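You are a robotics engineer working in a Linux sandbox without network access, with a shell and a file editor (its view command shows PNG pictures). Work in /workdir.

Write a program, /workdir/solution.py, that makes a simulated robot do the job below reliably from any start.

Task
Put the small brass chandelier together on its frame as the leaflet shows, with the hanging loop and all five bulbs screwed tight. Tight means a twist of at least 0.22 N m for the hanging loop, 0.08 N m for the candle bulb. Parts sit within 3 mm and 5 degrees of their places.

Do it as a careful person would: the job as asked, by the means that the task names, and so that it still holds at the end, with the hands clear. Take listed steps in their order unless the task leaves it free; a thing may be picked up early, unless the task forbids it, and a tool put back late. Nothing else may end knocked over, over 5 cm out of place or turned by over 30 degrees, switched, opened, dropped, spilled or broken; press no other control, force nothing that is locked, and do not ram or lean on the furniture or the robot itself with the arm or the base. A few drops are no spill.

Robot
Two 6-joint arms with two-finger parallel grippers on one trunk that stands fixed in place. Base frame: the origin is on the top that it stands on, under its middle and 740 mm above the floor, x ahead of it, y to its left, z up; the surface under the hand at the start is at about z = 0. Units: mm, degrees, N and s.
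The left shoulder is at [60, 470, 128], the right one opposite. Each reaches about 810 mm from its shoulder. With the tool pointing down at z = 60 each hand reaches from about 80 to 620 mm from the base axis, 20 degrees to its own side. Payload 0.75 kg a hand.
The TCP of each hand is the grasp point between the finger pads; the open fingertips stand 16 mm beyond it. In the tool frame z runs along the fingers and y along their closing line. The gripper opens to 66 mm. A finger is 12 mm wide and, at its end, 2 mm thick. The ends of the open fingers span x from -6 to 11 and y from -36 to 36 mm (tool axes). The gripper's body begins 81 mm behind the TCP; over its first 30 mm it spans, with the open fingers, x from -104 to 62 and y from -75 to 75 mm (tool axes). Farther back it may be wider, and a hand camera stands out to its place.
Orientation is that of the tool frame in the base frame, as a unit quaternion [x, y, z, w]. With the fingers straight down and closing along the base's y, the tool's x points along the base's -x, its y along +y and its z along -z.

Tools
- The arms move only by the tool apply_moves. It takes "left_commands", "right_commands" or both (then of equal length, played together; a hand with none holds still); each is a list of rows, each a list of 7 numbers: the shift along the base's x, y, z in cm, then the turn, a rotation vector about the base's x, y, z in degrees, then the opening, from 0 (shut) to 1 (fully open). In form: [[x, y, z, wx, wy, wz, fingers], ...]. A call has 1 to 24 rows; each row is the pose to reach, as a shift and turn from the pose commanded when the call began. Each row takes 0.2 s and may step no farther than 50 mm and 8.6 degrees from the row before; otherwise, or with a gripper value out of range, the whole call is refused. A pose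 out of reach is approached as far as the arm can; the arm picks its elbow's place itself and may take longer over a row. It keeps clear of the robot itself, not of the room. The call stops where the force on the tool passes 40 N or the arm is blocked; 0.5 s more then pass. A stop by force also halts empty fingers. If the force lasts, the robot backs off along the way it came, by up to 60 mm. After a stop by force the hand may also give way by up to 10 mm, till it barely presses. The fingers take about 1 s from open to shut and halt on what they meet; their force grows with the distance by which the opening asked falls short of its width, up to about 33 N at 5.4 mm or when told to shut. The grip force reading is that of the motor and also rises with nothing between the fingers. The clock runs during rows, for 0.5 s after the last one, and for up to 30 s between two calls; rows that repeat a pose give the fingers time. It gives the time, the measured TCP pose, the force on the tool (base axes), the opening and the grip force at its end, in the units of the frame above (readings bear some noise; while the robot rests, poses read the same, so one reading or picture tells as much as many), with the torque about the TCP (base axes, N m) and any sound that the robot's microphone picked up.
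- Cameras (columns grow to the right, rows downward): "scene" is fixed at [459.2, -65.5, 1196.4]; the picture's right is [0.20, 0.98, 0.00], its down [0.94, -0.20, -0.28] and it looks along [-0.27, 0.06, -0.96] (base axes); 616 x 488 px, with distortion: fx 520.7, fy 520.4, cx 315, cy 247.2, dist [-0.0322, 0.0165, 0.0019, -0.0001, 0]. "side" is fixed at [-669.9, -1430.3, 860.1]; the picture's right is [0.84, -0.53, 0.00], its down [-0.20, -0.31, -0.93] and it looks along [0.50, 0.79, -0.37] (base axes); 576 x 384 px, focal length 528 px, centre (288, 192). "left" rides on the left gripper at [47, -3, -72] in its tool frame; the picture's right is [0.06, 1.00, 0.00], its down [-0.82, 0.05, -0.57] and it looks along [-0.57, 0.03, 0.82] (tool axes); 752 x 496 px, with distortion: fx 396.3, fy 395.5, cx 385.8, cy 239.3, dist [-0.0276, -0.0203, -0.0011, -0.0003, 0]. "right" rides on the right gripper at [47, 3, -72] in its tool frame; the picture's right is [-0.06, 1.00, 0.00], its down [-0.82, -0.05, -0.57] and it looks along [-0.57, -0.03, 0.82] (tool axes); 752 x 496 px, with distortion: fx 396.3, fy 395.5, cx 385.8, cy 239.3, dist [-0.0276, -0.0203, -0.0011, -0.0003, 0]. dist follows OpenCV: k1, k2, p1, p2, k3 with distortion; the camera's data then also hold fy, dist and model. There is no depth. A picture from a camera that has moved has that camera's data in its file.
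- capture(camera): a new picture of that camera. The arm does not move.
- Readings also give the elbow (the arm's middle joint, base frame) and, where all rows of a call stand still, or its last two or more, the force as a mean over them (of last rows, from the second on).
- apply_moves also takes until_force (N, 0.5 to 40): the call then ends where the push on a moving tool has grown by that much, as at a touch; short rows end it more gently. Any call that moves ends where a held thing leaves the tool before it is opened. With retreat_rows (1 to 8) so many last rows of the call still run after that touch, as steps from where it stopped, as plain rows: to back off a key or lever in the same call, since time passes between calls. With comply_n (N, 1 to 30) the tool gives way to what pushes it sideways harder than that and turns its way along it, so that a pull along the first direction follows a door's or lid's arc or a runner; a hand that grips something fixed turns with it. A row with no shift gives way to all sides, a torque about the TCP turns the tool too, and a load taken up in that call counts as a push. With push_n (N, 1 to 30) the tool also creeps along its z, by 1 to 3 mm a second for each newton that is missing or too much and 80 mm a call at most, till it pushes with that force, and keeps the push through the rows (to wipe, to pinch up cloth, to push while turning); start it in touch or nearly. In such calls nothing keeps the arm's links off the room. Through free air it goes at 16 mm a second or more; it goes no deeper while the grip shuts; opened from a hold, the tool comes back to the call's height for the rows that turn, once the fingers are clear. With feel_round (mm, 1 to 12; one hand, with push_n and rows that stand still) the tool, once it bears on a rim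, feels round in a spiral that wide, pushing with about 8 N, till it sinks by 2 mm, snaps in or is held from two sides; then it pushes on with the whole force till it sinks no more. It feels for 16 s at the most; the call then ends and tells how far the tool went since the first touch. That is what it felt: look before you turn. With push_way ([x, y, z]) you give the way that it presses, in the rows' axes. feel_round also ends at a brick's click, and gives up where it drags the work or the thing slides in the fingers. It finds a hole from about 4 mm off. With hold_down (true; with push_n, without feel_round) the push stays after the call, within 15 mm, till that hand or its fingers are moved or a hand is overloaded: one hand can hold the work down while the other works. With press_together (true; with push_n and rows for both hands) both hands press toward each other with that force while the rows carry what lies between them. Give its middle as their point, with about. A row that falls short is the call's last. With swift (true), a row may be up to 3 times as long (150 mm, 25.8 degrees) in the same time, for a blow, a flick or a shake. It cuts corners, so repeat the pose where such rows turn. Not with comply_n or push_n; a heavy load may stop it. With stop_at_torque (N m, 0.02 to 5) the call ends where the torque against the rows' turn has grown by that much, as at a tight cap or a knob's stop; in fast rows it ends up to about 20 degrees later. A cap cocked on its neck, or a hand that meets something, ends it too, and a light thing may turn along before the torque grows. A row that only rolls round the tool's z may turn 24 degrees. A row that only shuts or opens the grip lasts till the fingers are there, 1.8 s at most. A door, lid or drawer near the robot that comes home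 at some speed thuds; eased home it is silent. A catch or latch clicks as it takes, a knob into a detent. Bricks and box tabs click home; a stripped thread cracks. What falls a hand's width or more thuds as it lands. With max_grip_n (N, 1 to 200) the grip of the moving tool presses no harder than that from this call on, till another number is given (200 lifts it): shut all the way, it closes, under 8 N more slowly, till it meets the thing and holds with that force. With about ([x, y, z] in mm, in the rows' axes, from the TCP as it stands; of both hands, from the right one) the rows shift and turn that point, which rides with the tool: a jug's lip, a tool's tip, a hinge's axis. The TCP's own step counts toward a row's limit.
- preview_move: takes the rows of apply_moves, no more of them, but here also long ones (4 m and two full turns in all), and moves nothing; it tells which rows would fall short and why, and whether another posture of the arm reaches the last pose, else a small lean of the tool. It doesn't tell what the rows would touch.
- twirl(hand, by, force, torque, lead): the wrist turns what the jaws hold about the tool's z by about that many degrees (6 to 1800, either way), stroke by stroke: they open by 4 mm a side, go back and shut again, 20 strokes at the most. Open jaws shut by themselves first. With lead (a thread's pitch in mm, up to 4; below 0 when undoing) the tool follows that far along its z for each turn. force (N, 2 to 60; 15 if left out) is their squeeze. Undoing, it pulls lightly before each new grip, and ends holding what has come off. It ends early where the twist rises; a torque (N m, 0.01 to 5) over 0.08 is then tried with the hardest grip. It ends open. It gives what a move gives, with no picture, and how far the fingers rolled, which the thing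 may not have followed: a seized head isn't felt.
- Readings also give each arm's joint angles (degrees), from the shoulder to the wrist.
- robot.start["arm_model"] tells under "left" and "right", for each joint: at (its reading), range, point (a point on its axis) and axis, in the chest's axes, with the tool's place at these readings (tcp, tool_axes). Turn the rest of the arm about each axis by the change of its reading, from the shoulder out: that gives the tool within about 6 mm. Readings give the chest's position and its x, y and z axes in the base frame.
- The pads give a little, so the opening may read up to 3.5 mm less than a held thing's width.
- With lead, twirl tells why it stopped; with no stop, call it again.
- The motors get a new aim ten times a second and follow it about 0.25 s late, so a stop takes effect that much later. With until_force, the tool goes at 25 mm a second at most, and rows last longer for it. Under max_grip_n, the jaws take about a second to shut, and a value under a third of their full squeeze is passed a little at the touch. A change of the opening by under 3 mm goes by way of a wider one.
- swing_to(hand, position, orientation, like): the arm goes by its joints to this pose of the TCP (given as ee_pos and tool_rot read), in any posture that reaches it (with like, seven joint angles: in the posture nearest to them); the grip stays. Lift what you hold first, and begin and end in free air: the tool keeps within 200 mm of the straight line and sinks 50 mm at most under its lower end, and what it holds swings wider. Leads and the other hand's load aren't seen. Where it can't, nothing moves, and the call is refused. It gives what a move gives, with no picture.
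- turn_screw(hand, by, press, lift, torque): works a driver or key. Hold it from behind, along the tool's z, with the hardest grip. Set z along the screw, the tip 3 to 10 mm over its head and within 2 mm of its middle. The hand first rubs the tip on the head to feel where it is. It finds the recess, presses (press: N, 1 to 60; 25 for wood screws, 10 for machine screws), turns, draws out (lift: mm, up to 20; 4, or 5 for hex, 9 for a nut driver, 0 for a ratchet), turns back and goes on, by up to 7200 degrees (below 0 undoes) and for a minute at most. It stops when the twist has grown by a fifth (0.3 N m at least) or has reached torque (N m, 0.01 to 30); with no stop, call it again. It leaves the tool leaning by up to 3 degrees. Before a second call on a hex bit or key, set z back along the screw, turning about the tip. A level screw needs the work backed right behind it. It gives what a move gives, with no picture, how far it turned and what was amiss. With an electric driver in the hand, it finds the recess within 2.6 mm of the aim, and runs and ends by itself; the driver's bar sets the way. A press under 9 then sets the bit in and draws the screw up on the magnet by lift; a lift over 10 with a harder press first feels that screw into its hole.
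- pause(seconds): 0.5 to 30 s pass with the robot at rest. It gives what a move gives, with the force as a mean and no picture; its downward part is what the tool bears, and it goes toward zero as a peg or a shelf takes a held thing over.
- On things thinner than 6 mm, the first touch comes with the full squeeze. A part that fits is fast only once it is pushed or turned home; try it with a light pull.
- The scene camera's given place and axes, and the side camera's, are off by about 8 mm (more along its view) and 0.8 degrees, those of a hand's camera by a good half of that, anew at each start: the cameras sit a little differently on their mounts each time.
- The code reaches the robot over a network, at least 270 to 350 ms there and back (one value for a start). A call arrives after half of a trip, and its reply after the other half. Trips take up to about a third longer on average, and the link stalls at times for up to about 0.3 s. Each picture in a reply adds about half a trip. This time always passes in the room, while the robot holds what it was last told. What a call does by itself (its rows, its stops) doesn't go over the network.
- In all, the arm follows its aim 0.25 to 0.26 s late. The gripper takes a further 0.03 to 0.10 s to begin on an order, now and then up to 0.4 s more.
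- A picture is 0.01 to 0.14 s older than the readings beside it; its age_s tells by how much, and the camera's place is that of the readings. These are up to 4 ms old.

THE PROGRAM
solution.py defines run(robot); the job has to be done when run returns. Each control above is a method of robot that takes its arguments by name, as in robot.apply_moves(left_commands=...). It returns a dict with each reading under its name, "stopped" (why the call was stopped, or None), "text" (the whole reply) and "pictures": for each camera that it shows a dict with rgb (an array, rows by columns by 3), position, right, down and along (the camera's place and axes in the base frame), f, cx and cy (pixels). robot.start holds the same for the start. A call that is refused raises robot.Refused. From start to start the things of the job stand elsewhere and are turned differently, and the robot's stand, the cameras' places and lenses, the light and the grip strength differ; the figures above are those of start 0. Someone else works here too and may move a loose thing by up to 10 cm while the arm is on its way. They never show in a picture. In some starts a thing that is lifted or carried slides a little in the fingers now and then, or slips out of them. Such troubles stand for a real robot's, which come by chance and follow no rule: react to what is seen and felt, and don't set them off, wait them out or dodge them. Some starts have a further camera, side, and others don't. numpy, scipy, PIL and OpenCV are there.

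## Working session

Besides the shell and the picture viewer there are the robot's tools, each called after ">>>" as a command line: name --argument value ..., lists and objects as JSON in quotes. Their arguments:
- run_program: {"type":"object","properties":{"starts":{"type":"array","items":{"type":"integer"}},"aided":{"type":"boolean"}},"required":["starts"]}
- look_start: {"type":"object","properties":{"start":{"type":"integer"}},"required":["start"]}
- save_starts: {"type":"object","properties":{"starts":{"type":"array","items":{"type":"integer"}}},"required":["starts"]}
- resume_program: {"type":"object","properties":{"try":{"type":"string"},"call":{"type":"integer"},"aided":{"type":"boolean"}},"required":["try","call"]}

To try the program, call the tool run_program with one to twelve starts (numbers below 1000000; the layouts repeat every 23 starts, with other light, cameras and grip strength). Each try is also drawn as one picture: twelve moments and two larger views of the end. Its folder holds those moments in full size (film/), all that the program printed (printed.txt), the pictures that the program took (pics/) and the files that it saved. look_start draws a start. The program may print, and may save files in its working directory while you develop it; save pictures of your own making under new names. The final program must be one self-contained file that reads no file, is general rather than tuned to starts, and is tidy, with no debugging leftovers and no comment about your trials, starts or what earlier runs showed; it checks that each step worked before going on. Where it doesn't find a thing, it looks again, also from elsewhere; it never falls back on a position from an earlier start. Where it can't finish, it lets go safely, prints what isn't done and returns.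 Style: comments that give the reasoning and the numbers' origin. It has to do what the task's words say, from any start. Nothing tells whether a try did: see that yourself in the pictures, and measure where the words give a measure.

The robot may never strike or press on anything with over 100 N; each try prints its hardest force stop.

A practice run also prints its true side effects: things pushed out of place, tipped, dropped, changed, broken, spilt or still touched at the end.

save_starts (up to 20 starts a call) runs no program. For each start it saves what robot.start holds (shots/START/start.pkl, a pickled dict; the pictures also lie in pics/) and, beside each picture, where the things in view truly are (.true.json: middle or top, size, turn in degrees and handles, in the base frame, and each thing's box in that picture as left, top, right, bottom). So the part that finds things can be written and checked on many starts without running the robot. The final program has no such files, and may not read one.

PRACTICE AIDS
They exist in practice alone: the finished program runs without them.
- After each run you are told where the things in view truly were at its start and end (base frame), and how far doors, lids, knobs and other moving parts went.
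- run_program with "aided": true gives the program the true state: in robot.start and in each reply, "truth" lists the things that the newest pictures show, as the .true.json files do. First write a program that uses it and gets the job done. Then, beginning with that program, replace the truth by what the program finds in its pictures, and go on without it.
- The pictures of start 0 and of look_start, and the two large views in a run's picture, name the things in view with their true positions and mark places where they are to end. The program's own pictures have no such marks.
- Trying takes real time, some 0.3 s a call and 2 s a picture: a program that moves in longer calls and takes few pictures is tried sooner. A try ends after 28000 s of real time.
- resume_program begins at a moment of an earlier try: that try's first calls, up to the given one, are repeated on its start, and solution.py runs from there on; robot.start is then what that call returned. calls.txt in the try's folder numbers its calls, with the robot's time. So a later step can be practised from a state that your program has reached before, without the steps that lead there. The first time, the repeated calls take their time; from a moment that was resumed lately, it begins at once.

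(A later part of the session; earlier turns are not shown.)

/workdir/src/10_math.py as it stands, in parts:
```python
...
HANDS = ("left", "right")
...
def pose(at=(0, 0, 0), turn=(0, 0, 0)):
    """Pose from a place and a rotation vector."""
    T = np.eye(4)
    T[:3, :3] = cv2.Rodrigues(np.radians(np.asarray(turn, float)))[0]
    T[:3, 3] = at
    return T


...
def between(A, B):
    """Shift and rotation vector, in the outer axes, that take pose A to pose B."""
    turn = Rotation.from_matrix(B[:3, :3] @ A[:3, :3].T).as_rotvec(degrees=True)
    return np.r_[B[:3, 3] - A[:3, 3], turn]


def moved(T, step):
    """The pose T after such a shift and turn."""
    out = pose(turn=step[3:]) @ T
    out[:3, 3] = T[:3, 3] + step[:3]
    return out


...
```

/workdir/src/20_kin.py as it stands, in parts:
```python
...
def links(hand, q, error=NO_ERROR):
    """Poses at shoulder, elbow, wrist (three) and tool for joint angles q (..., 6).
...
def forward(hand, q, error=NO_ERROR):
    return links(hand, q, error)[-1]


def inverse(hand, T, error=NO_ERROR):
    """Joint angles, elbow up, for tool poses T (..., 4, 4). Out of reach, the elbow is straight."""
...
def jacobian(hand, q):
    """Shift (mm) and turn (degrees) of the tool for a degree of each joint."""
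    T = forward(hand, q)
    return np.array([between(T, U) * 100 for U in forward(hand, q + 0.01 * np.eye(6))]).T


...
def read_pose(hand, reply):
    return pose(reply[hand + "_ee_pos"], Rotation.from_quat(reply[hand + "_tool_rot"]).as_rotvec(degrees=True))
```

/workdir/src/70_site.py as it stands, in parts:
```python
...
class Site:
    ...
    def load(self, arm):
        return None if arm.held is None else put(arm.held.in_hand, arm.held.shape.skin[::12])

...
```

View /workdir/start0/pics/000_scene.png

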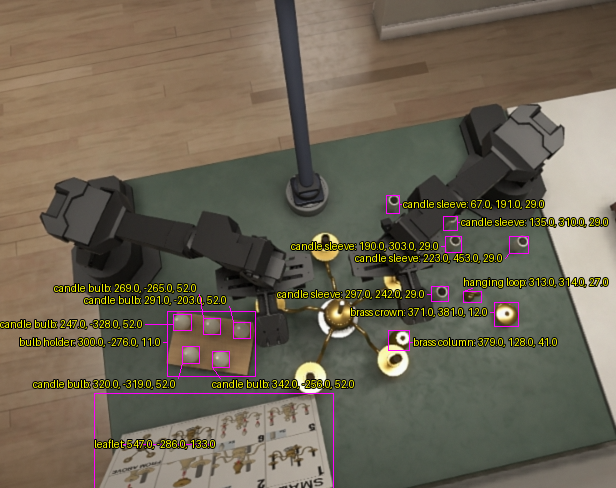

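```bash
cd /workdir; ls runs/012_start14/pics; cat runs/012_start14/printed.txt | tail -60; cat w/lg.py w/mont.py w/fake.py w/t.py
```

```text
000_left.json
000_left.png
000_right.json
000_right.png
000_scene.json
000_scene.png
000_side.json
000_side.png
006_left.json
006_left.png
012_left.json
012_left.png
015_left.json
015_left.png
017_left.json
017_left.png
020_left.json
020_left.png
023_left.json
023_left.png
027_right.json
027_right.png
034_right.json
034_right.png
037_right.json
037_right.png
040_right.json
040_right.png
042_right.json
042_right.png
045_right.json
045_right.png
050_left.json
050_left.png
063_left.json
063_left.png
067_left.json
067_left.png
075_right.json
075_right.png
077_right.json
077_right.png
left [True, True, True, True, True, True] [-3.59, 0.98, -1.67, -0.22, -0.3, 0.73, 0.45, -0.16, -2.24, -0.55, 2.94, 3.17, 4.12, -3.16, 0.14, -0.31, 0.12]
  TEXT 20 right hand out of reach, approached as far as the arm can: row 8 (row 8: the arm is stretched; short by 11.0 mm and 4.0 degrees)
  TEXT 22 right hand out of reach, approached as far as the arm can: row 14 (row 14: the arm is stretched; short by 10.0 mm and 4.0 degrees)
right [True, True, True, True, True, True] [2.53, 1.24, -2.85, -0.11, 0.56, 0.54, -0.5, -0.23, -1.94, 1.15, 1.87, 2.86, -0.32, -7.22, 0.27, -0.14, 0.0]
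MARK calib 33
pick column yaw -50 gap 16.80761184457486
 refit [-0.6  1.6  0.3  0.   0.   0. ] 185 0.8
 at [-0.8 -0.3  0.4 -0.1  0.  -0. ]
 width 43.8 32.2 [ 2.1 -1.2 -0. ]
 lifted 43.8 [ 0.3 -0.4 -3.2]
 inhand 47 [-1.1  1.8  0.3 -1.7  1.5  1.5] 279 0.49 sd [0.1 0.1 0.2 2.2 0.7 2.1]
   est [410.6 268.7  86.8] [-0.5 -2.9] truth [411.0, 266.0, 88.0] 1 -112.0 [47.0, 130.0]
 sighted True
 inhand 50 [ 0.1  0.3 -0.2  0.1 -0.7 -0.2] 277 0.56 sd [0.1 0.2 0.2 2.2 0.7 2.1]
   est [302.5  10.7 261.2] [-0.4  0.1] truth [303.0, 9.0, 263.0] 1 -124.0 [221.0, 305.0]
   hover 56 foot [ 0.7 -1.4 14.3] tilt [-0.2  0.4] F [ 1.6 -1.6 -1.5] M [9. 7. 0.] w 43.8
MARK colhover 57
   z8 58 foot [-0.6 -1.6 12.1] tilt [-0.2  0.5] F [ 0.7 -1.7 -1.7] M [0. 1. 2.] w 43.8
from dev import *
np.set_printoptions(precision=1)
L=pickle.load(open(f'runs/{sys.argv[1]}/log.pkl','rb')); a,b=int(sys.argv[2]),int(sys.argv[3])
for e in L:
    if a<=e['n']<=b and e['name']!='capture':
        hs=[h for h in HANDS if h+'_commands' in e['kw'] or e['kw'].get('hand')==h] or HANDS
        for h in hs:
            rows=e['kw'].get(h+'_commands',[[0]*7]); r=e['r']
            print(e['n'],e['name'][:5],h[0],len(rows),np.array(rows[-1])*[10,10,10,1,1,1,66],'q',read_joints(h,r),np.array(r[h+'_ee_pos']),'F',np.array(r[h+'_wrist_force']),(np.array(r[h+'_moment'])*100).round(),r[h+'_grip_width'])
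import sys, cv2, numpy as np
def mont(files, out, cols=3, scale=1.0, labels=None):
    ims=[cv2.imread(f) if isinstance(f,str) else f for f in files]
    ims=[cv2.resize(i,None,fx=scale,fy=scale,interpolation=cv2.INTER_AREA if scale<1 else cv2.INTER_CUBIC) for i in ims]
    h=max(i.shape[0] for i in ims); w=max(i.shape[1] for i in ims)
    rows=(len(ims)+cols-1)//cols
    M=np.zeros((rows*h,cols*w,3),np.uint8)
    for k,i in enumerate(ims):
        r,c=divmod(k,cols)
        M[r*h:r*h+i.shape[0],c*w:c*w+i.shape[1]]=i
        t=labels[k] if labels else (files[k][-28:] if isinstance(files[k],str) else str(k))
        cv2.putText(M,t,(c*w+3,r*h+14),0,0.45,(0,255,255),1)
    cv2.imwrite(out,M)
if __name__=='__main__':
    mont(sys.argv[4:],sys.argv[1],int(sys.argv[2]),float(sys.argv[3]))
# kinematic stand-in for the robot, to catch plain bugs offline
from dev import *
class Fake:
    class Refused(Exception): pass
    def __init__(s,start):
        s.start=pickle.load(open(f'/workdir/shots/{start}/start.pkl','rb')); s.r={k:v for k,v in s.start.items() if k!='pictures'}
        s.T={h:read_pose(h,s.r) for h in HANDS}; s.mount={h:inv(s.T[h])@camera_pose(s.start['pictures'][h]) for h in HANDS}; s.n=0; s.rows=0; s.q={h:inverse(h,s.T[h]) for h in HANDS}; s.r['text']='time'
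    def apply_moves(s,**kw):
        s.n+=1; s.r=dict(s.r)
        for h in HANDS:
            if h+'_commands' in kw:
                rows=np.array(kw[h+'_commands']); assert 1<=len(rows)<=24; s.rows+=len(rows)
                P=[s.T[h]]+[moved(s.T[h],r[:6]*[10,10,10,1,1,1]) for r in rows]
                for a,b in zip(P,P[1:]):
                    d=between(a,b); assert np.linalg.norm(d[:3])<50 and np.linalg.norm(d[3:])<8.6,d
                for U in P: a=inverse(h,U); s.q[h]=np.clip(s.q[h],a-PLAY*1.1,a+PLAY*1.1)
                s.T[h]=P[-1]; T=forward(h,s.q[h]); q=s.q[h]*([-1,1,1,-1,1,-1] if h=='left' else 1)
                s.r[h+'_ee_pos']=T[:3,3]; s.r[h+'_tool_rot']=Rotation.from_matrix(T[:3,:3]).as_quat(); s.r[h+'_joint angles']=np.insert(q,2,0); s.r[h+'_grip_width']=rows[-1,6]*66
        return s.r
    def pause(s,seconds): return s.r
    def capture(s,camera):
        p=dict(s.start['pictures'][camera])
        if camera in HANDS:
            C=forward(camera,s.q[camera])@s.mount[camera]; p.update(position=C[:3,3],right=C[:3,0],down=C[:3,1],along=C[:3,2])
        return dict(pictures={camera:p},text='')
from fake import *
import importlib.util
sp=importlib.util.spec_from_file_location('sol','/workdir/solution.py'); m=importlib.util.module_from_spec(sp); sp.loader.exec_module(m)
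def look(s,arm):
    p=arm.picture(); p.sighted=True; return p
m.Site.look=look; m.Site.margin=lambda s,a:20
class F0:
    def __init__(s,p,shape,T,*a,guess=None,**k): s.T=T if guess is None else guess; s.seen=s.hits=s.share=0; s.sureness=np.eye(6)
m.Fit=F0
r=Fake(int(sys.argv[1])); r.r['text']='time'; os.chdir('/tmp'); o=r.capture; r.capture=lambda camera:dict(o(camera),text='')
t0=time.time(); m.run(r); print(r.n,r.rows,time.time()-t0)
```

```bash
cd /workdir; python3 w/mont.py w/a.png 2 1 runs/012_start14/pics/{050_left,063_left,067_left,077_right}.png; python3 w/lg.py 012_start14 18 24;  python3 w/lg.py 012_start14 48 60
```

```text
18 apply r 15 [  -1.   438.3 -159.    21.7   33.8 -104.    66. ] q [ 80.2  46.9  29.5  -9.8  91.  143.3] [194.3 109.8 167.4] F [-0.8 -5.2 -1.7] [ 7. -1. -1.] 65.9
20 apply r 24 [ 282.1 -290.7  168.5   29.2   42.4 -167.9   66. ] q [ 67.6  45.9  15.7   5.9 113.9  78.1] [246.6  32.8 238.7] F [ 0.2  0.7 -1.2] [ 5. -5. -4.] 65.9
21 apply r 4 [ 30.2 -67.1  19.7  -3.6 -13.2  28.2  66. ] q [65.7 24.  49.6 -4.  99.9 42.8] [273.3 -32.  264.2] F [2.4 4.  1.8] [0. 4. 1.] 65.9
22 apply r 17 [ 235.3 -214.2   82.1  -11.3  -27.9  126.2   66. ] q [ 28.7  36.3  13.4  13.  116.8 -89.3] [ 477.4 -195.9  338.2] F [-0.3 -0.4  0.5] [ 0. -2. -5.] 65.9
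23 apply r 4 [ 27.9 -52.2  17.4  -1.2 -13.4  24.4  66. ] q [  21.3   28.5   27.6   14.1  107.3 -124.4] [ 507.4 -246.   344.5] F [5.2 2.2 2.8] [-6.  5.  1.] 65.9
48 apply r 7 [ 59.  262.6 -30.3   5.5  -2.1  17.8  66. ] q [64.1 -1.2 82.2  0.7 69.6 -0.7] [253.6 -66.2 302.5] F [-0.9 -1.8 -1.5] [-9.  3. -5.] 65.9
49 apply l 10 [-107.  -252.6  174.4   -2.3    0.4   -9.5    0. ] q [-62.4   2.8  93.   -0.3  38.7  -2.7] [298.4  13.2 255.2] F [-1.1  2.2 -1.7] [ 9.  6. -2.] 43.8
51 apply l 2 [ -3.2   2.4 -14.4   0.5   0.3   0.    0. ] q [-62.5   2.8  94.8   0.9  36.7  -3.7] [299.3  14.3 245.7] F [ 0.2 -0.4 -0.5] [10.  2.  2.] 43.8
52 apply l 1 [-4.1  0.4  1.4 -0.1  0.6 -0.3  0. ] q [-62.6   2.8  94.9  -0.3  36.8  -3.2] [295.8  13.2 244.7] F [-0.9 -1.1 -1.1] [-6. -6.  1.] 43.8
53 apply l 1 [ 0.5  1.3  2.8 -0.1 -0.6  0.   0. ] q [-62.6   2.8  95.    0.4  37.1  -3.3] [296.6  14.5 243.2] F [ 1.9 -1.8 -0.3] [7. 8. 0.] 43.8
54 apply l 1 [-0.7 -1.2  4.5 -0.8  0.1  0.   0. ] q [-62.7   2.8  95.    0.3  37.1  -3.4] [296.4  14.5 243.3] F [ 0.3 -1.5 -1.8] [ 4.  1. -2.] 43.8
55 apply l 1 [-0.2 -0.8  3.3 -0.6 -0.2 -0.1  0. ] q [-62.8   2.8  95.    0.3  37.   -3.7] [295.6  14.  243.8] F [-0.2  0.6 -2.7] [ 5. -3. -1.] 43.8
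56 apply l 1 [ 0.9 -0.6  3.  -0.3 -0.4 -0.1  0. ] q [-62.8   2.8  94.6   0.6  36.8  -3.9] [296.7  12.6 247.7] F [ 1.6 -1.6 -1.5] [9. 7. 0.] 43.8
58 apply l 2 [-0.7  2.1 -9.3  0.7  0.4 -0.3  0. ] q [-62.8   2.7  95.   -0.   36.3  -3.3] [295.3  12.5 245.4] F [ 0.7 -1.7 -1.7] [0. 1. 2.] 43.8
```

View /workdir/w/a.png

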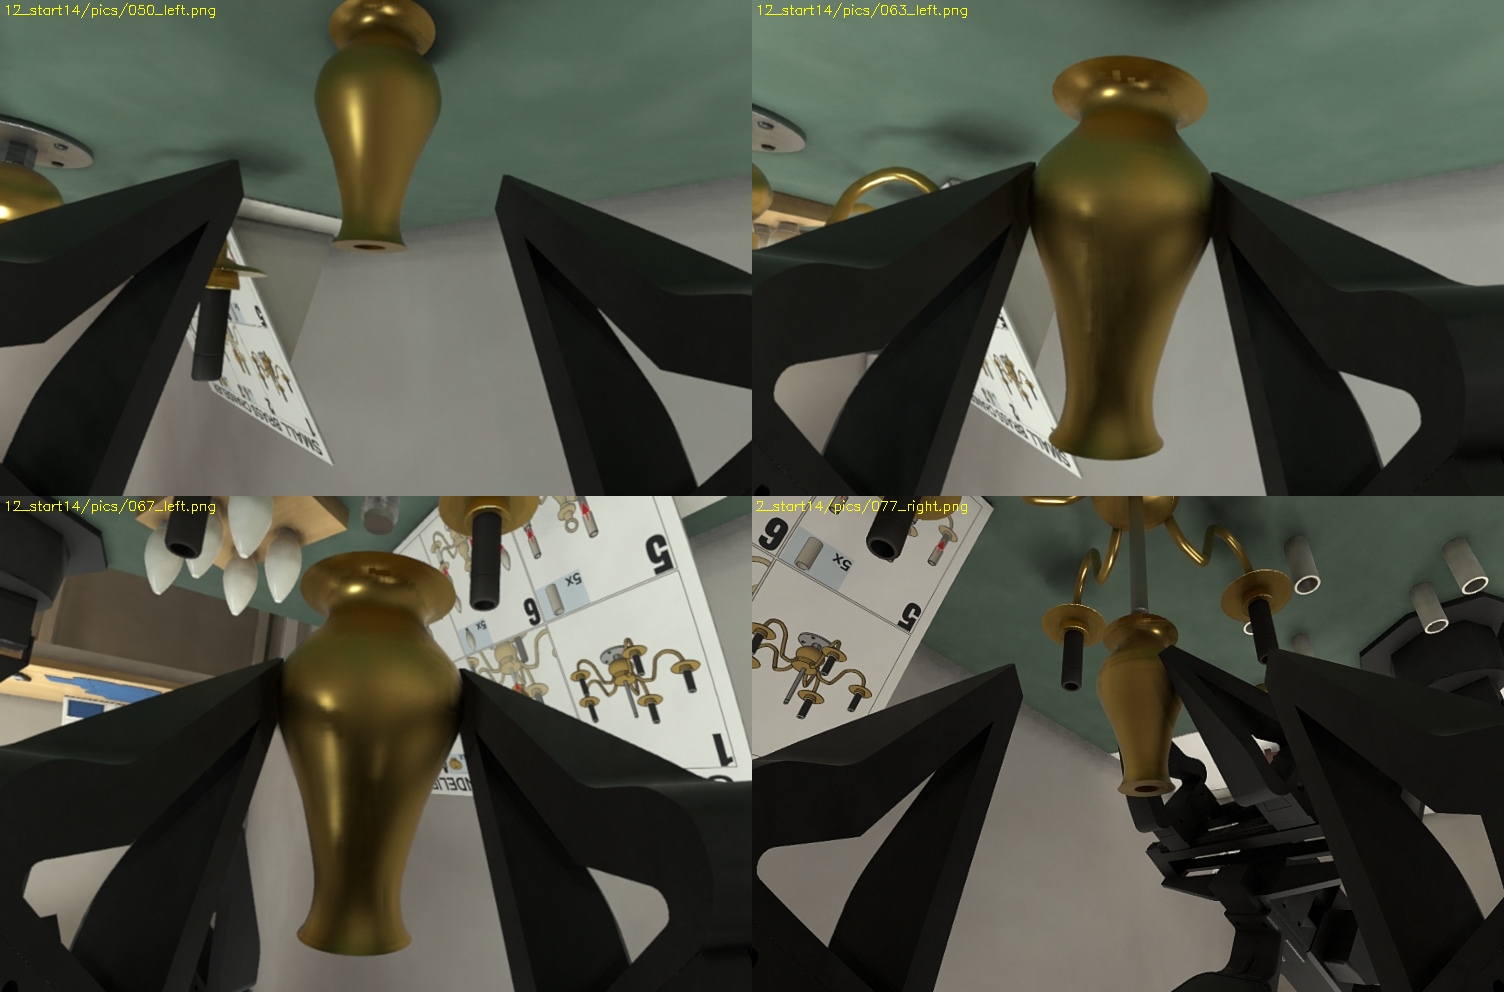

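```bash
cd /workdir; cat > w/aim.py <<'E'
from dev import *
np.set_printoptions(precision=2)
run=sys.argv[1]; L=pickle.load(open(f'runs/{run}/log.pkl','rb')); st=pickle.load(open(f'shots/{run.split("start")[1]}/start.pkl','rb'))
a,b=int(sys.argv[2]),int(sys.argv[3])
aim={h:read_pose(h,st) for h in HANDS}
for e in L:
    if e['name']=='capture': continue
    r=e['r']
    for h in HANDS:
        if h+'_commands' in e['kw'] or e['name']=='pause':
            rows=e['kw'].get(h+'_commands',[[0]*7]); aim[h]=moved(aim[h],np.array(rows[-1][:6])*[10,10,10,1,1,1])
            T=read_pose(h,r); flag=''
            if r['stopped'] or 'out of reach' in r['text']: flag='RESET'
            if a<=e['n']<=b: print(e['n'],e['name'][:5],h[0],len(rows),'t',r['time'],'q',inverse(h,T).round(1),'aim-q',inverse(h,aim[h])-inverse(h,T),'cart',between(T,aim[h]).round(1),'F',np.array(r[h+'_wrist_force']),flag)
            if flag: aim[h]=T
E
python3 w/aim.py 012_start14 0 60
```

```text
1 apply l 7 t 4.1 q [-45.4 -42.  107.6   1.4  90.   -2.7] aim-q [-0.64 -0.33  1.14  1.12 -0.9  -0.74] cart [ 1.6  0.8 -4.5  0.4 -0.6  0.5] F [ 0.3 -0.4  2.6] 
2 apply r 8 t 6.7 q [ 43.  -43.  108.5   3.1  88.4  -3.1] aim-q [ 1.08 -0.3   1.23 -1.06 -1.03  0.78] cart [ 0.6  0.6 -5.3 -0.4 -0.5 -0.1] F [0.7 1.4 1.6] 
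3 apply l 24 t 12.8 q [-66.9  44.5  22.1  13.1 105.7 162.6] aim-q [ 0.12 -3.03  5.98 -0.57 -4.52 -0.45] cart [ 0.8 -1.8 -0.6 -1.5 -0.4 -0.6] F [-0.5  2.  -0.1] 
5 apply l 24 t 20.5 q [-50.1  38.6  22.1 -10.8 102.5   1.8] aim-q [-0.17 -1.48  1.58  0.72 -1.13 -0.03] cart [-0.4  1.5  6.2 -0.4 -1.   0.4] F [ 2.  -3.2  2.1] 
6 apply l 21 t 25.6 q [ -46.2   32.1   40.6  -19.5   86.  -159.2] aim-q [ 0.5  -2.69  2.52 -1.43 -2.34  0.69] cart [-1.6  2.3 15.4 -2.8 -0.8  0.2] F [ 3.6 -4.3  2.8] 
7 apply l 1 t 26.8 q [ -46.2   30.8   40.7  -18.9   85.8 -160. ] aim-q [ 0.28 -2.78  2.72 -1.28 -2.3   1.24] cart [-3.6  2.1 14.6 -2.6 -1.1 -0.5] F [ 4.7 -5.2  3.3] 
9 apply l 24 t 34.4 q [ -2.3  18.7  65.4 -28.7 110.8  72.4] aim-q [-0.17 -2.21  1.56  0.43 -1.36  0.89] cart [-4.4 -0.5  6.9  0.  -2.3 -0.2] F [ 3.8 -0.4  0.5] 
11 apply l 7 t 38.5 q [ 36.2 -18.8 115.4 -20.1 103.8 119.5] aim-q [-0.25 -1.66  1.38  0.14 -1.89  0.13] cart [-1.  -1.8 -2.4  1.4 -1.6  0.3] F [1.3 1.4 0.8] 
13 apply l 6 t 42.1 q [ -3.4 -60.4 137.  -28.4  87.7  41.1] aim-q [-5.01 -0.51  0.88  2.06 -3.31 -4.33] cart [ 1.  -3.3 -4.2  0.4 -0.6  0.6] F [0.4 0.3 1.9] 
15 apply l 23 t 49.2 q [-57.8 -13.   76.3   3.1  90.  167.8] aim-q [ 0.33 -0.75  1.24 -0.68 -2.22  0.77] cart [ 1.  -2.3  0.2 -1.5 -0.7 -0.8] F [-0.2  0.7 -1.9] 
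17 apply l 23 t 56.7 q [-45.1 -40.8 106.    2.   92.   -1.6] aim-q [-1.32 -0.29  1.11  1.27 -0.62 -1.66] cart [-0.2 -0.1 -4.7  0.4 -0.3  0.7] F [ 0.8 -1.4  2.1] 
18 apply r 15 t 61.2 q [ 80.3  46.9  29.6  -9.9  90.9 143.4] aim-q [-0.67  0.73 -1.64  1.05 -0.07 -0.47] cart [4.  3.3 1.5 1.  0.7 0. ] F [-0.8 -5.2 -1.7] 
20 apply r 24 t 65.6 q [ 67.6  45.4  16.7   5.8 113.3  78.2] aim-q [ -36.66   -7.62   -5.45    5.08    1.95 -161.83] cart [ 233.8 -210.4   98.7    0.3  -31.3  126.2] F [ 0.2  0.7 -1.2] RESET
21 apply r 4 t 67.3 q [65.7 24.1 49.6 -4.  99.9 42.9] aim-q [ 0.15 -0.75  2.46 -1.57 -1.79  1.02] cart [ 3.5 -2.3 -5.8 -0.4 -1.4 -1.1] F [2.4 4.  1.8] 
22 apply r 17 t 71.3 q [ 28.7  37.3  11.2  13.2 118.  -89. ] aim-q [ -8.55 -10.26  20.11   2.54 -13.68 -35.72] cart [ 34.7 -52.6   2.3   0.3 -12.5  23.9] F [-0.3 -0.4  0.5] RESET
23 apply r 4 t 73.0 q [  21.2   28.3   27.8   14.2  107.1 -124.3] aim-q [-0.12  0.21 -2.71  0.03  1.28  0.36] cart [-2.1 -2.1 11.1  0.4 -1.1 -0.2] F [5.2 2.2 2.8] 
25 apply r 11 t 77.9 q [ 95.1   4.8  52.1 -32.9 117.9 -91.8] aim-q [-0.24 -1.91  2.39 -0.16 -0.56  1.46] cart [ 3.  -8.4  1.1  0.7 -0.2 -1.3] F [-0.8  3.5  2.8] 
27 apply r 22 t 85.1 q [ 97.9  -0.9 106.1 -30.1  78.8  71.4] aim-q [-0.55 -0.99  1.82 -0.09 -2.33  0.72] cart [ 2.8 -1.4 -3.8  1.5  0.4 -0. ] F [-0.1  0.5  0.8] 
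29 apply r 7 t 89.5 q [57.9  8.4 70.3 16.9 95.1 48.9] aim-q [-0.46 -0.83  1.2   1.05 -1.78 -0.41] cart [ 0.5  1.3  1.3  1.8  0.1 -0.4] F [-1.7 -3.4 -2.5] 
31 apply r 17 t 95.5 q [  15.     7.6   92.6   32.3   83.8 -131.7] aim-q [ 0.   -0.4  -0.61 -0.06 -0.1   0.1 ] cart [ 2.1  0.4  5.7  0.2 -1.  -0.1] F [3.4 0.  0.8] 
33 apply r 13 t 100.6 q [ 48.3 -41.5 105.7  -1.1  90.7   0.7] aim-q [-2.28 -0.8   1.54  1.58 -0.9  -1.67] cart [ 0.7 -2.8 -5.5  0.6  0.4 -0.1] F [0.  0.  2.3] 
34 apply l 10 t 103.7 q [-16.4  -6.9 139.8 -69.1  25.1  92.6] aim-q [-0.79  1.08  0.3  -2.29 -1.79  1.69] cart [ 1.2 -1.1 -6.6  0.5 -0.   0.8] F [0.3 0.5 0.5] 
35 apply l 1 t 104.8 q [-16.3  -6.7 139.8 -69.4  25.1  92.7] aim-q [-0.85  0.89  0.3  -1.98 -1.82  1.54] cart [ 1.  -1.1 -5.8  0.6 -0.2  0.6] F [-0.5  0.6  1.8] 
37 apply l 5 t 107.3 q [-20.3   7.2 136.7 -99.5  21.9 122.2] aim-q [-0.91  1.15 -0.93 -3.58 -1.3   2.93] cart [ 6.2 -3.7 -2.3  0.5 -0.8  0.6] F [-2.2  0.9  0.8] 
38 apply l 1 t 108.4 q [-20.6   7.7 136.1 -99.8  21.6 122. ] aim-q [-0.83  0.9  -0.82 -2.79 -1.21  2.55] cart [ 5.2 -3.3 -1.6  0.6 -0.9  0.3] F [-2.3  0.9  0.1] 
39 apply l 1 t 109.5 q [-20.6   7.7 136.1 -98.2  21.6 120.9] aim-q [-0.75 -0.14 -0.5  -3.81 -0.97  3.44] cart [ 5.8 -3.6  5.1 -0.1 -1.8  0.4] F [ 0.3 -0.5 -0.6] 
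40 apply l 1 t 110.6 q [-20.6   7.6 136.1 -99.1  21.8 121.9] aim-q [-0.67 -0.33 -0.15 -4.14 -0.87  3.36] cart [ 4.4 -2.7  4.9 -0.3 -1.5  0.8] F [ 2.   0.1 -1.7] 
41 apply l 1 t 111.8 q [-20.6   7.3 136.2 -99.5  21.8 121.9] aim-q [-0.62 -0.21  0.07 -3.86 -1.    3.22] cart [ 2.9 -1.3  2.5  0.  -1.2  0.8] F [ 2.6 -0.9 -2.2] 
42 apply l 1 t 112.9 q [-20.5   7.3 136.4 -99.2  21.8 121.7] aim-q [-0.58  0.18 -0.03 -3.65 -1.1   3.29] cart [ 3.1 -0.8  0.1  0.4 -1.   0.7] F [ 1.7 -1.4 -1.6] 
43 apply l 1 t 114.9 q [-20.4   7.2 136.6 -99.7  22.1 122.3] aim-q [-0.76  0.23 -0.23 -3.12 -1.33  2.73] cart [ 3.4 -1.6  0.1  0.6 -1.   0.6] F [ 3.2 -1.4  0.3] 
44 pause l 1 t 116.4 q [-20.4   7.2 136.6 -99.9  22.  122.3] aim-q [-0.75  0.26 -0.3  -2.92 -1.3   2.64] cart [ 3.6 -1.7  0.1  0.6 -1.   0.5] F [ 3.1 -0.8  0.4] 
44 pause r 1 t 116.4 q [ 48.8 -41.7 105.9  -1.5  90.9   1. ] aim-q [-2.76 -0.66  1.3   2.02 -1.06 -1.94] cart [ 1.6 -2.  -4.3  1.   0.5 -0.1] F [1.  1.  0.7] 
45 apply l 4 t 118.0 q [-20.3  -0.8 134.  -71.6  22.2  91.9] aim-q [-0.8  -0.33 -0.88 -0.72 -1.29  0.64] cart [ 6.2 -4.3  8.  -0.  -2.   0.1] F [ 0.3  0.4 -3.2] 
46 pause l 1 t 120.0 q [-20.4  -0.9 134.  -71.6  22.2  92.1] aim-q [-0.77 -0.26 -0.87 -0.77 -1.26  0.44] cart [ 6.1 -4.2  7.5 -0.1 -1.7  0.3] F [ 1.3  0.  -3.1] 
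46 pause r 1 t 120.0 q [ 48.7 -41.7 106.   -1.5  90.8   0.9] aim-q [-2.66 -0.61  1.24  1.98 -1.05 -1.85] cart [ 1.6 -1.7 -4.1  1.   0.5 -0.1] F [0.  0.5 0.2] 
48 apply r 7 t 123.1 q [64.1 -1.2 82.1  0.7 69.6 -0.6] aim-q [-0.65 -0.14  0.01  1.41 -1.42 -0.79] cart [2.2 3.2 3.7 1.9 0.2 0.2] F [-0.9 -1.8 -1.5] 
49 apply l 10 t 126.2 q [-62.4   2.8  92.8  -0.2  38.8  -2.9] aim-q [-0.37  0.32 -1.07  2.31 -0.53 -2.06] cart [ 3.8 -3.8  6.8 -0.8 -1.3  0.8] F [-1.1  2.2 -1.7] 
51 apply l 2 t 129.5 q [-62.5   2.8  94.7   0.8  36.7  -3.6] aim-q [-0.56  0.16 -0.32  1.79 -0.32 -1.99] cart [-0.2 -2.5  1.9 -0.3 -0.5  0.6] F [ 0.2 -0.4 -0.5] 
52 apply l 1 t 130.6 q [-62.6   2.9  94.8  -0.3  36.9  -3.2] aim-q [-0.61 -0.24 -0.25  2.06 -0.09 -2.11] cart [-0.8 -1.   4.3 -0.3 -0.7  0.6] F [-0.9 -1.1 -1.1] 
53 apply l 1 t 131.8 q [-62.6   2.8  95.    0.4  37.   -3.4] aim-q [-0.63 -0.59 -0.36  2.   -0.18 -2.13] cart [-1.1 -1.   8.6 -0.8 -0.9  0.6] F [ 1.9 -1.8 -0.3] 
54 apply l 1 t 132.9 q [-62.7   2.8  94.9   0.4  37.1  -3.5] aim-q [-0.64 -0.82 -0.58  1.58 -0.46 -2.03] cart [-1.6 -2.2 13.  -1.6 -1.   0.6] F [ 0.3 -1.5 -1.8] 
55 apply l 1 t 134.0 q [-62.7   2.8  95.    0.   36.9  -3.5] aim-q [-0.62 -0.94 -0.73  1.71 -0.65 -1.95] cart [-1.  -2.5 15.8 -2.  -1.3  0.5] F [-0.2  0.6 -2.7] 
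56 apply l 1 t 135.2 q [-62.8   2.7  94.6   0.7  36.7  -4.1] aim-q [-0.47 -0.95 -0.68  1.18 -0.42 -1.22] cart [-1.2 -1.7 14.9 -1.7 -1.2  0.2] F [ 1.6 -1.6 -1.5] 
58 apply l 2 t 137.2 q [-62.8   2.7  95.2   0.1  36.1  -3.4] aim-q [-0.28 -0.78  0.02  1.11 -0.43 -1.08] cart [-0.5  0.5  7.9 -0.9 -0.8  0.3] F [ 0.7 -1.7 -1.7] 
```

```bash
cd /workdir; cat w/servo.py; ls runs/*/*.pkl; cat w/explib.py | head -60; python3 - <<'E'
import pickle
L=pickle.load(open('/workdir/runs/012_start14/log.pkl','rb')); print(L[45]['r']['text']); print(L[44]['r']['text'])
E
```

```text
from err1 import *
exec(open('w/explib.py').read().split('def rx')[0])
def ik(h,p,R,q0):
    S=np.array([60,470 if h=='left' else -470,128.]); w=np.array(p)-199.8*R[:,2]-S
    a1=np.arctan2(w[1],w[0]); r=np.hypot(w[0],w[1]); d=np.hypot(r,w[2]); L1=np.hypot(59.5,300); L2=300
    b=np.arctan2(59.5,300); g=np.arccos(min(1,(d*d-L1*L1-L2*L2)/(2*L1*L2)))
    a2=np.arctan2(r,w[2])-np.arctan2(L2*np.sin(g),L1+L2*np.cos(g))-b; a3=g+b
    M=(rz(a1)@ry(a2+a3)).T@R
    return np.array([a1,a2,a3,np.arctan2(M[1,2],M[0,2]),np.arccos(M[2,2]),np.arctan2(M[2,1],-M[2,0])])
run=sys.argv[1]; h=sys.argv[2]
L=pickle.load(open(f'runs/{run}/log.pkl','rb')); qp=None
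for e in L:
    if e['kind']=='apply_moves' and h+'_commands' in e['kw']:
        q=q6(h,e['r'][h+'_joint angles']); qc=ik(h,*e['cmd'][h],q)
        if qp is not None and abs(qc-qp).max()>1e-4: print(e['n'],'move',np.degrees(qc-qp).round(0),'err',np.degrees(q-qc),'g',grav(h,q)[1:5],np.array(e['r'][h+'_ee_pos'])-e['cmd'][h][0],e['r'][h+'_wrist_force'],e['r'][h+'_moment'], 'OOR' if 'out of reach' in e['r']['text'] else '')
        qp=qc
runs/005_start0/log.pkl
runs/006_start16/log.pkl
runs/007_start14/log.pkl
runs/007_start9/log.pkl
runs/009_start14/log.pkl
runs/011_start14/log.pkl
runs/012_start14/calib.pkl
runs/012_start14/colhover.pkl
runs/012_start14/log.pkl
import numpy as np, pickle, time
from scipy.spatial.transform import Rotation as Rot
R0=np.diag([-1.,1,-1])
def ori(yaw,pitch=0,roll=0):
    return Rot.from_euler('ZYX',[yaw,-pitch,roll],degrees=True).as_matrix()@R0
class Ex:
    def __init__(s,robot):
        s.robot=robot; s.r=robot.start; s.log=[]; s.n=0
        s.cmd={h:s.pose(h) for h in('left','right')}
        s.grip={h:min(1,s.r[h+'_grip_width']/66) for h in('left','right')}
        s.log.append(dict(kind='start',r={k:v for k,v in s.r.items() if k!='pictures'}))
    def pose(s,h):
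        return np.array(s.r[h+'_ee_pos']),Rot.from_quat(s.r[h+'_tool_rot']).as_matrix()
    def call(s,name,**kw):
        r=getattr(s.robot,name)(**kw); s.n+=1
        if 'left_ee_pos' in r: s.r=r
        s.log.append(dict(kind=name,n=s.n,kw=kw,cmd=dict(s.cmd),r={k:v for k,v in r.items() if k!='pictures'},state={k:v for k,v in s.r.items() if k not in('pictures','text','truth')}))
        if r['stopped']: print('STOP',s.n,r['stopped'])
        return r
    def go(s,h,p,R=None,g=None,step=45,hold=1,**kw):
        p0,Ra=s.cmd[h]
        if R is None: R=Ra
        if g is not None: s.grip[h]=g
        d=np.array(p,float)-p0; w=np.degrees(Rot.from_matrix(R@Ra.T).as_rotvec())
        n=int(max(1,np.ceil(np.linalg.norm(d)/step),np.ceil(np.linalg.norm(w)/8)))
        k=int(np.ceil(n/(24-hold))); m=int(np.ceil(n/k))
        for j in range(k):
            rows=[[*(d/k*i/m/10),*(w/k*i/m),s.grip[h]] for i in range(1,m+1)]
            rows=[[float(x) for x in r] for r in rows+[rows[-1]]*hold]
            s.cmd[h]=(p0+d*(j+1)/k,Rot.from_rotvec(np.radians(w)*(j+1)/k).as_matrix()@Ra)
            r=s.call('apply_moves',**{h+'_commands':rows},**kw)
        return r
    def err(s,h):
        p,R=s.pose(h); pc,Rc=s.cmd[h]
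        return np.round(p-pc,1),np.round(np.degrees(Rot.from_matrix(R@Rc.T).as_rotvec()),1)
    def snap(s,c): return s.call('capture',camera=c)
    def save(s): pickle.dump(s.log,open('log.pkl','wb'))
def rx(a): c,s=np.cos(a),np.sin(a); return np.array([[1,0,0],[0,c,-s],[0,s,c]])
def ry(a): c,s=np.cos(a),np.sin(a); return np.array([[c,0,s],[0,1,0],[-s,0,c]])
def rz(a): c,s=np.cos(a),np.sin(a); return np.array([[c,-s,0],[s,c,0],[0,0,1]])
def ik(h,p,R):
    sg=-1 if h=='left' else 1
    S=np.array([60,-470*sg,128.]); w=np.array(p)-199.8*R[:,2]-S
    a1=np.arctan2(w[1],w[0]); r=np.hypot(w[0],w[1]); d=np.hypot(r,w[2]); L1=np.hypot(59.5,300); L2=300
    if d>L1+L2: return None
    b=np.arctan2(59.5,300)
    g=np.arccos((d*d-L1*L1-L2*L2)/(2*L1*L2))
    a2=np.arctan2(r,w[2])-np.arctan2(L2*np.sin(g),L1+L2*np.cos(g))-b; a3=g+b
    M=(rz(a1)@ry(a2+a3)).T@R
    a5=np.arccos(M[2,2]); a4=np.arctan2(M[1,2],M[0,2]); a6=np.arctan2(M[2,1],-M[2,0])
    return np.degrees([sg*a1,a2,a3,sg*a4,a5,sg*a6]).round(1)
CAM={'left':np.array([47,-3,-72.]),'right':np.array([47,3,-72.])}
def lookpose(h,target,yaw,elev,dist):
    """camera looks at target from dist, elev below horizontal"""
    R=ori(yaw,55-elev); al=R@np.array([-0.57,0,0.82])
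    return np.array(target)-dist*al-R@CAM[h],R
def goto(e,h,p,R=None,g=None,fix=0,**kw):
    if R is None: R=e.cmd[h][1]
    q=ik(h,p,R)
    if q is None or q[4]>123 or q[2]>175 or q[2]<15: print('IK?',h,p,q)
time: 120.0
left_ee_pos: [403.2, 266.2, 80.1]
left_tool_rot: [0.391, 0.841, -0.167, 0.335]
left_wrist_force: [1.3, 0.0, -3.1]
left_mean force: [0.35, -0.4, -3.24]
left_moment: [0.05, -0.03, 0.09]
left_grip_width: 43.8
left_grasp_force: 32.3
left_joint angles: [20.4, -0.9, 0.0, 134.0, 71.4, 22.2, -92.0]
left_elbow: [111.2, 449.6, 428.6]
right_ee_pos: [195.2, -323.9, 340.6]
right_tool_rot: [-0.393, 0.894, 0.079, 0.201]
right_wrist_force: [0.0, 0.5, 0.2]
right_mean force: [0.6, 0.25, 0.49]
right_moment: [0.03, -0.04, 0.01]
right_grip_width: 65.9
right_grasp_force: 0.0
right_joint angles: [48.6, -41.7, 0.0, 106.0, -1.4, 90.9, 0.7]
right_elbow: [-44.8, -585.8, 390.3]
chest position: [-0.1, 0.1, 127.9]
chest axes: [[1.0, 0.0, 0.0], [0.0, 1.0, 0.0], [0.0, 0.0, 1.0]]
time: 118.0
left_ee_pos: [403.1, 266.3, 79.6]
left_tool_rot: [0.389, 0.842, -0.168, 0.334]
left_wrist_force: [0.3, 0.4, -3.2]
left_moment: [0.08, -0.06, 0.1]
left_grip_width: 43.8
left_grasp_force: 32.3
left_joint angles: [20.4, -0.8, 0.0, 134.0, 71.7, 22.2, -92.0]
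left_elbow: [111.2, 449.6, 428.6]
right_ee_pos: [195.3, -323.9, 340.6]
right_tool_rot: [-0.393, 0.894, 0.079, 0.201]
right_wrist_force: [-0.3, -0.4, -0.4]
right_moment: [0.04, 0.02, -0.02]
right_grip_width: 65.9
right_grasp_force: 0.0
right_joint angles: [48.6, -41.7, 0.0, 105.9, -1.4, 90.9, 0.7]
right_elbow: [-44.8, -585.8, 390.3]
left joints allow a turn about the tool's z of: [80.0, -260.0]
chest position: [-0.1, 0.1, 127.9]
chest axes: [[1.0, 0.0, 0.0], [0.0, 1.0, 0.0], [0.0, 0.0, 1.0]]
```

```bash
cd /workdir; export OMP_NUM_THREADS=1; cat > w/sag.py <<'E'
from dev import *
def data(run):
    L=pickle.load(open(f'runs/{run}/log.pkl','rb')); st=pickle.load(open(f'shots/{run.split("start")[1]}/start.pkl','rb'))
    out={h:[] for h in HANDS}; aim={h:read_pose(h,st) for h in HANDS}; dead=set()
    for h in HANDS: out[h].append((aim[h],aim[h],np.r_[st[h+'_wrist_force'],st[h+'_moment']],0))
    for e in L:
        r=e['r']
        for h in HANDS:
            if h+'_commands' in e.get('kw',{}) and h not in dead:
                rows=e['kw'][h+'_commands']; aim[h]=moved(aim[h],np.array(rows[-1][:6])*[10,10,10,1,1,1])
                if r['stopped'] or 'out of reach' in r['text'] or r[h+'_grip_width']<60: dead.add(h); continue
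                out[h].append((aim[h],read_pose(h,r),np.r_[r.get(h+'_mean force',r[h+'_wrist_force']),r[h+'_moment']],e['n']))
    return out
def torque(h,q,w):
    J=jacobian(h,q); return np.degrees(J[:3]/1000).T@w[:3]+J[3:].T@w[3:]
def grav(h,q):
    T=links(h,q); J=jacobian(h,q); n=np.array([np.cos(np.radians(q[0])),np.sin(np.radians(q[0])),0])
    up=(T[1][:3,3]-T[0][:3,3])@n/300; fo=(T[2][:3,3]-T[1][:3,3])@n/300; to=T[5][:3,2]
    ax=J[3:].T
    return up,fo,np.cross(to,[0,0,-1])@ax.T,np.cross(T[5][:3,0],[0,0,-1])@ax.T
if __name__=='__main__':
  for run in sys.argv[1:]:
    D=data(run)
    for h in HANDS:
        d=[x for x in D[h] if inverse(h,x[1])[2]>30 and inverse(h,x[1])[4]>25 and inverse(h,x[1])[1]>-50]
        if len(d)<8: continue
        A=np.array([x[0] for x in d]); Q=inverse(h,np.array([x[1] for x in d])); TAU=np.array([torque(h,q,x[2]) for q,x in zip(Q,d)]); G=[grav(h,q) for q in Q]
        up=np.array([g[0] for g in G]); fo=np.array([g[1] for g in G]); to=np.array([g[2] for g in G]); tx=np.array([g[3] for g in G])
        def f(x):
            B=A@pose(turn=x[3:6]); B[:,:3,3]+=x[:3]
            e=inverse(h,B)-Q; e=(e+180)%360-180; K=x[6:12]
            g=to*x[12]+tx*x[13]; g[:,1]+=up*x[14]+fo*x[15]; g[:,2]+=fo*x[15]
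            return np.r_[((e*np.radians(1)*K+TAU+g)/[.2,.2,.2,.05,.05,.02]).ravel(),x[:3]/10,x[3:6]/2]
        s=least_squares(f,np.r_[np.zeros(6),80,80,80,10,10,10,0,0,0,0]); r=f(s.x)[:-6].reshape(-1,6)
        print(run,h,len(d),'off',s.x[:6],'K',s.x[6:12].round(1),'g',s.x[12:],'res',r.std(0),'tau sd',TAU.std(0))
E
python3 w/sag.py 007_start14 007_start9 012_start14 006_start16 005_start0 009_start14 011_start14
```

```text
007_start14 left 9 off [ 0.4   0.93  6.03  0.71 -1.24  0.49] K [ -1.3   1.   83.1 -90.6 -92.8  -1.5] g [-6.12  0.56 -1.2   0.78] res [0.69 1.81 1.81 3.52 9.02 1.77] tau sd [0.14 0.32 1.   0.05 0.73 0.02]
007_start14 right 45 off [ 0.79  2.12 11.   -0.85 -1.28  0.48] K [ -4.1  -3.3  11.3  -0.3 -15.5   0.1] g [-0.09  0.01 -0.4   0.1 ] res [0.94 1.34 3.17 2.24 8.95 0.98] tau sd [0.19 0.27 0.72 0.11 0.48 0.02]
007_start9 left 42 off [-14.02  38.63 -17.29   0.33   0.58   1.04] K [-0.1  5.1 -4.7 -1.9  3.9  0.1] g [ 0.18 -0.05 -0.15  0.62] res [1.13 1.59 3.67 2.81 8.33 1.14] tau sd [0.23 0.3  0.87 0.15 0.53 0.02]
007_start9 right 43 off [ 0.4   8.81  8.79 -1.29 -1.16  1.17] K [  1.1  -8.3   9.6  -6.2 -16.1   0.1] g [-0.22  0.05 -0.16  0.28] res [0.98 1.49 2.7  2.02 7.42 1.28] tau sd [0.2  0.26 0.66 0.09 0.46 0.02]
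012_start14 left 10 off [-1.34  9.83  5.08 -0.09 -0.91 -1.77] K [  -3.5   -5.9   25.5    0.2 -102.9   -0.7] g [ 0.17  0.01  0.17 -0.08] res [0.68 1.24 2.24 0.68 3.85 1.09] tau sd [0.13 0.34 0.6  0.04 0.51 0.02]
006_start16 right 19 off [  0.32 -10.17   2.6    1.57   1.74   0.47] K [ 1.6  4.8 72.8  0.3 14.3  0.1] g [-0.39  0.1   0.15  0.16] res [0.94 1.08 2.6  2.05 6.4  0.94] tau sd [0.19 0.29 0.75 0.13 0.38 0.02]
011_start14 right 25 off [-4.44 -2.04  2.89  0.07 -0.87  1.98] K [  3.5 -20.3  26.9  -1.7 -26.7   1.8] g [-0.44  0.33 -0.18 -0.5 ] res [ 1.32  1.5   3.18  2.51 11.01  1.39] tau sd [0.26 0.37 0.75 0.11 0.6  0.02]
```

```bash
cd /workdir; export OMP_NUM_THREADS=1; cat > w/sag2.py <<'E'
from sag import *
for run in sys.argv[1:]:
    D=data(run)
    for h in HANDS:
        allq=inverse(h,np.array([x[1] for x in D[h]])); dq=np.r_[np.zeros((1,6)),np.diff(allq,axis=0)]
        k=[i for i,q in enumerate(allq) if q[2]>30 and q[4]>25 and q[1]>-50 and (i==0 or abs(dq[i]).max()>1)]
        d=[D[h][i] for i in k]
        if len(d)<8: continue
        A=np.array([x[0] for x in d]); Q=allq[k]; S=np.tanh(dq[k]/1.); G=[grav(h,q) for q in Q]
        up=np.array([g[0] for g in G]); fo=np.array([g[1] for g in G]); to=np.array([g[2] for g in G]); tx=np.array([g[3] for g in G])
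        def f(x):
            B=A@pose(turn=x[3:6]); B[:,:3,3]+=x[:3]
            e=inverse(h,B)-Q; e=(e+180)%360-180
            g=S*x[6:12]; g[:,1]+=up*x[12]+fo*x[13]+to[:,1]*x[14]; g[:,2]+=fo*x[15]+to[:,2]*x[16]; g[:,3]+=to[:,3]*x[17]; g[:,4]+=to[:,4]*x[18]
            return np.r_[(e-g).ravel()/.3,x[:3]/10,x[3:6]/2,x[6:]/3]
        s=least_squares(f,np.zeros(19)); r=f(s.x)[:-19].reshape(-1,6)*.3
        print(run,h,len(d),'off',s.x[:6],'fric',s.x[6:12],'g',s.x[12:],'res',r.std(0))
E
python3 w/sag2.py 007_start14 007_start9 012_start14 006_start16 005_start0 009_start14 011_start14
```

```text
007_start14 left 9 off [-2.28  2.33  5.95  0.76 -0.69  0.06] fric [0.08 0.98 0.46 0.1  0.18 0.22] g [-1.84 -0.64 -1.35  0.13  0.72 -0.92 -0.44] res [0.15 0.17 0.13 0.05 0.16 0.24]
007_start14 right 44 off [-0.52 -2.12  7.66 -0.93 -0.61 -0.01] fric [0.09 0.34 0.26 0.18 0.14 0.19] g [-0.98 -0.25 -1.14 -0.66  1.22 -0.53 -0.9 ] res [0.19 0.43 0.39 0.16 0.22 0.21]
007_start9 left 40 off [ 0.33 -0.09  5.91  0.59 -1.01  0.06] fric [0.12 0.37 0.35 0.13 0.11 0.32] g [-0.85 -0.29 -0.86 -0.8   1.1  -0.99 -0.52] res [0.32 0.42 0.6  0.26 0.39 0.31]
007_start9 right 39 off [ 0.14 -1.77  7.13 -0.94 -0.58  0.03] fric [0.21 0.53 0.36 0.09 0.16 0.27] g [-1.11 -0.35 -0.01 -0.59  0.13 -0.73 -0.32] res [0.38 0.37 0.5  0.2  0.29 0.43]
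012_start14 left 9 off [-0.83  1.01  6.74  0.72 -0.57 -0.01] fric [0.17 0.65 0.54 0.15 0.14 0.34] g [-1.25 -0.51 -0.03 -0.62 -0.08 -0.87 -0.27] res [0.18 0.18 0.16 0.17 0.08 0.17]
006_start16 right 19 off [-1.4  -2.56  8.08 -1.2  -0.45  0.2 ] fric [0.18 0.51 0.31 0.22 0.25 0.21] g [-0.91 -0.6   0.07 -0.35 -0.53 -0.81  0.16] res [0.21 0.15 0.29 0.23 0.19 0.33]
011_start14 right 21 off [-2.62 -3.72 11.48 -1.12 -1.14  0.04] fric [ 0.07  0.8   0.51 -0.06  0.36 -0.08] g [-0.85 -1.06  0.05 -0.41 -0.82 -0.44 -0.05] res [0.27 0.33 0.47 0.32 0.29 0.33]
```

```bash
cd /workdir; export OMP_NUM_THREADS=1; cat > w/sag3.py <<'E'
from sag import *
sets=[]
for run in sys.argv[1:]:
    D=data(run)
    for h in HANDS:
        allq=inverse(h,np.array([x[1] for x in D[h]])); dq=np.r_[np.zeros((1,6)),np.diff(allq,axis=0)]
        k=[i for i,q in enumerate(allq) if i==0 or q[2]>35 and q[4]>25 and q[1]>-45 and abs(dq[i]).max()>1]
        d=[D[h][i] for i in k]
        if len(d)<6: continue
        G=[grav(h,q) for q in allq[k]]
        sets.append((run,h,np.array([x[0] for x in d]),allq[k],np.tanh(dq[k]/1.),*[np.array([g[i] for g in G]) for i in range(4)]))
def res(x,S_):
    run,h,A,Q,S,up,fo,to,tx=S_
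    g=S*x[:6]; g[:,1]+=up*x[6]+fo*x[7]+to[:,1]*x[8]; g[:,2]+=fo*x[7]+to[:,2]*x[8]; g[:,3]+=to[:,3]*x[9]+tx[:,3]*x[11]; g[:,4]+=to[:,4]*x[10]+tx[:,4]*x[11]; g[:,5]+=tx[:,5]*x[11]
    A0=forward(h,Q[0]+g[0]+x[12:18]*([-1,1,1,-1,1,-1] if h=='left' else 1))
    B=A.copy(); B[:,:3,:3]=A[:,:3,:3]@A[0,:3,:3].T@A0[:3,:3]; B[:,:3,3]+=A0[:3,3]-A[0,:3,3]
    e=inverse(h,B)-Q; e=(e+180)%360-180
    return (e-g)[1:]
s=least_squares(lambda x:np.r_[np.vstack([res(x,S) for S in sets]).ravel()/.3,x[:12]/3,x[12:]/float(os.environ.get('P',.3))],np.zeros(18),loss='soft_l1')
print('fric',s.x[:6],'g',s.x[6:12],'init',s.x[12:])
for S in sets: r=res(s.x,S); print(S[0],S[1],len(r),r.mean(0),r.std(0))
E
python3 w/sag3.py 007_start14 007_start9 012_start14 006_start16 005_start0 009_start14 011_start14; P=0.001 python3 w/sag3.py 007_start14 007_start9 012_start14 006_start16 005_start0 009_start14 011_start14
```

```text
fric [0.15 0.5  0.36 0.14 0.17 0.23] g [-0.8  -0.5  -0.12 -0.58 -0.22  0.08] init [-0.01  0.09  0.17 -0.05 -0.02 -0.05]
007_start14 left 8 [ 0.05 -0.19  0.03  0.07  0.19  0.05] [0.22 0.37 0.31 0.06 0.2  0.29]
007_start14 right 43 [ 0.01  0.18 -0.15  0.01  0.06  0.03] [0.19 0.49 0.44 0.17 0.24 0.2 ]
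007_start9 left 35 [-0.02  0.03  0.03  0.05  0.06 -0.05] [0.31 0.45 0.74 0.14 0.47 0.3 ]
007_start9 right 38 [ 0.01  0.01  0.03  0.01 -0.03  0.05] [0.41 0.38 0.51 0.22 0.3  0.44]
012_start14 left 8 [ 0.13 -0.12  0.1  -0.23  0.03  0.28] [0.22 0.24 0.26 0.45 0.15 0.42]
006_start16 right 19 [-0.03 -0.02  0.02 -0.07 -0.05 -0.12] [0.22 0.16 0.3  0.29 0.2  0.36]
011_start14 right 18 [ 0.04 -0.01 -0.11  0.    0.08 -0.05] [0.28 0.44 0.72 0.36 0.44 0.41]
fric [0.13 0.48 0.34 0.14 0.16 0.22] g [-0.71 -0.39 -0.23 -0.53 -0.27  0.13] init [-0.  0.  0. -0.  0. -0.]
007_start14 left 8 [ 0.05 -0.27 -0.18  0.07  0.25  0.01] [0.22 0.38 0.36 0.06 0.22 0.29]
007_start14 right 43 [ 0.03  0.11 -0.27  0.    0.06  0.1 ] [0.19 0.48 0.44 0.17 0.24 0.21]
007_start9 left 35 [-0.01 -0.04 -0.17  0.03  0.1  -0.1 ] [0.3  0.44 0.74 0.14 0.47 0.29]
007_start9 right 38 [ 0.04 -0.06 -0.09  0.   -0.02  0.12] [0.41 0.39 0.51 0.21 0.31 0.45]
012_start14 left 8 [ 0.1  -0.15 -0.04 -0.23  0.03  0.21] [0.23 0.3  0.31 0.47 0.15 0.44]
006_start16 right 19 [ 0.   -0.   -0.05 -0.06 -0.05 -0.08] [0.23 0.17 0.29 0.3  0.2  0.37]
011_start14 right 18 [ 0.08 -0.05 -0.11 -0.01  0.08  0.04] [0.28 0.44 0.73 0.36 0.44 0.4 ]
```

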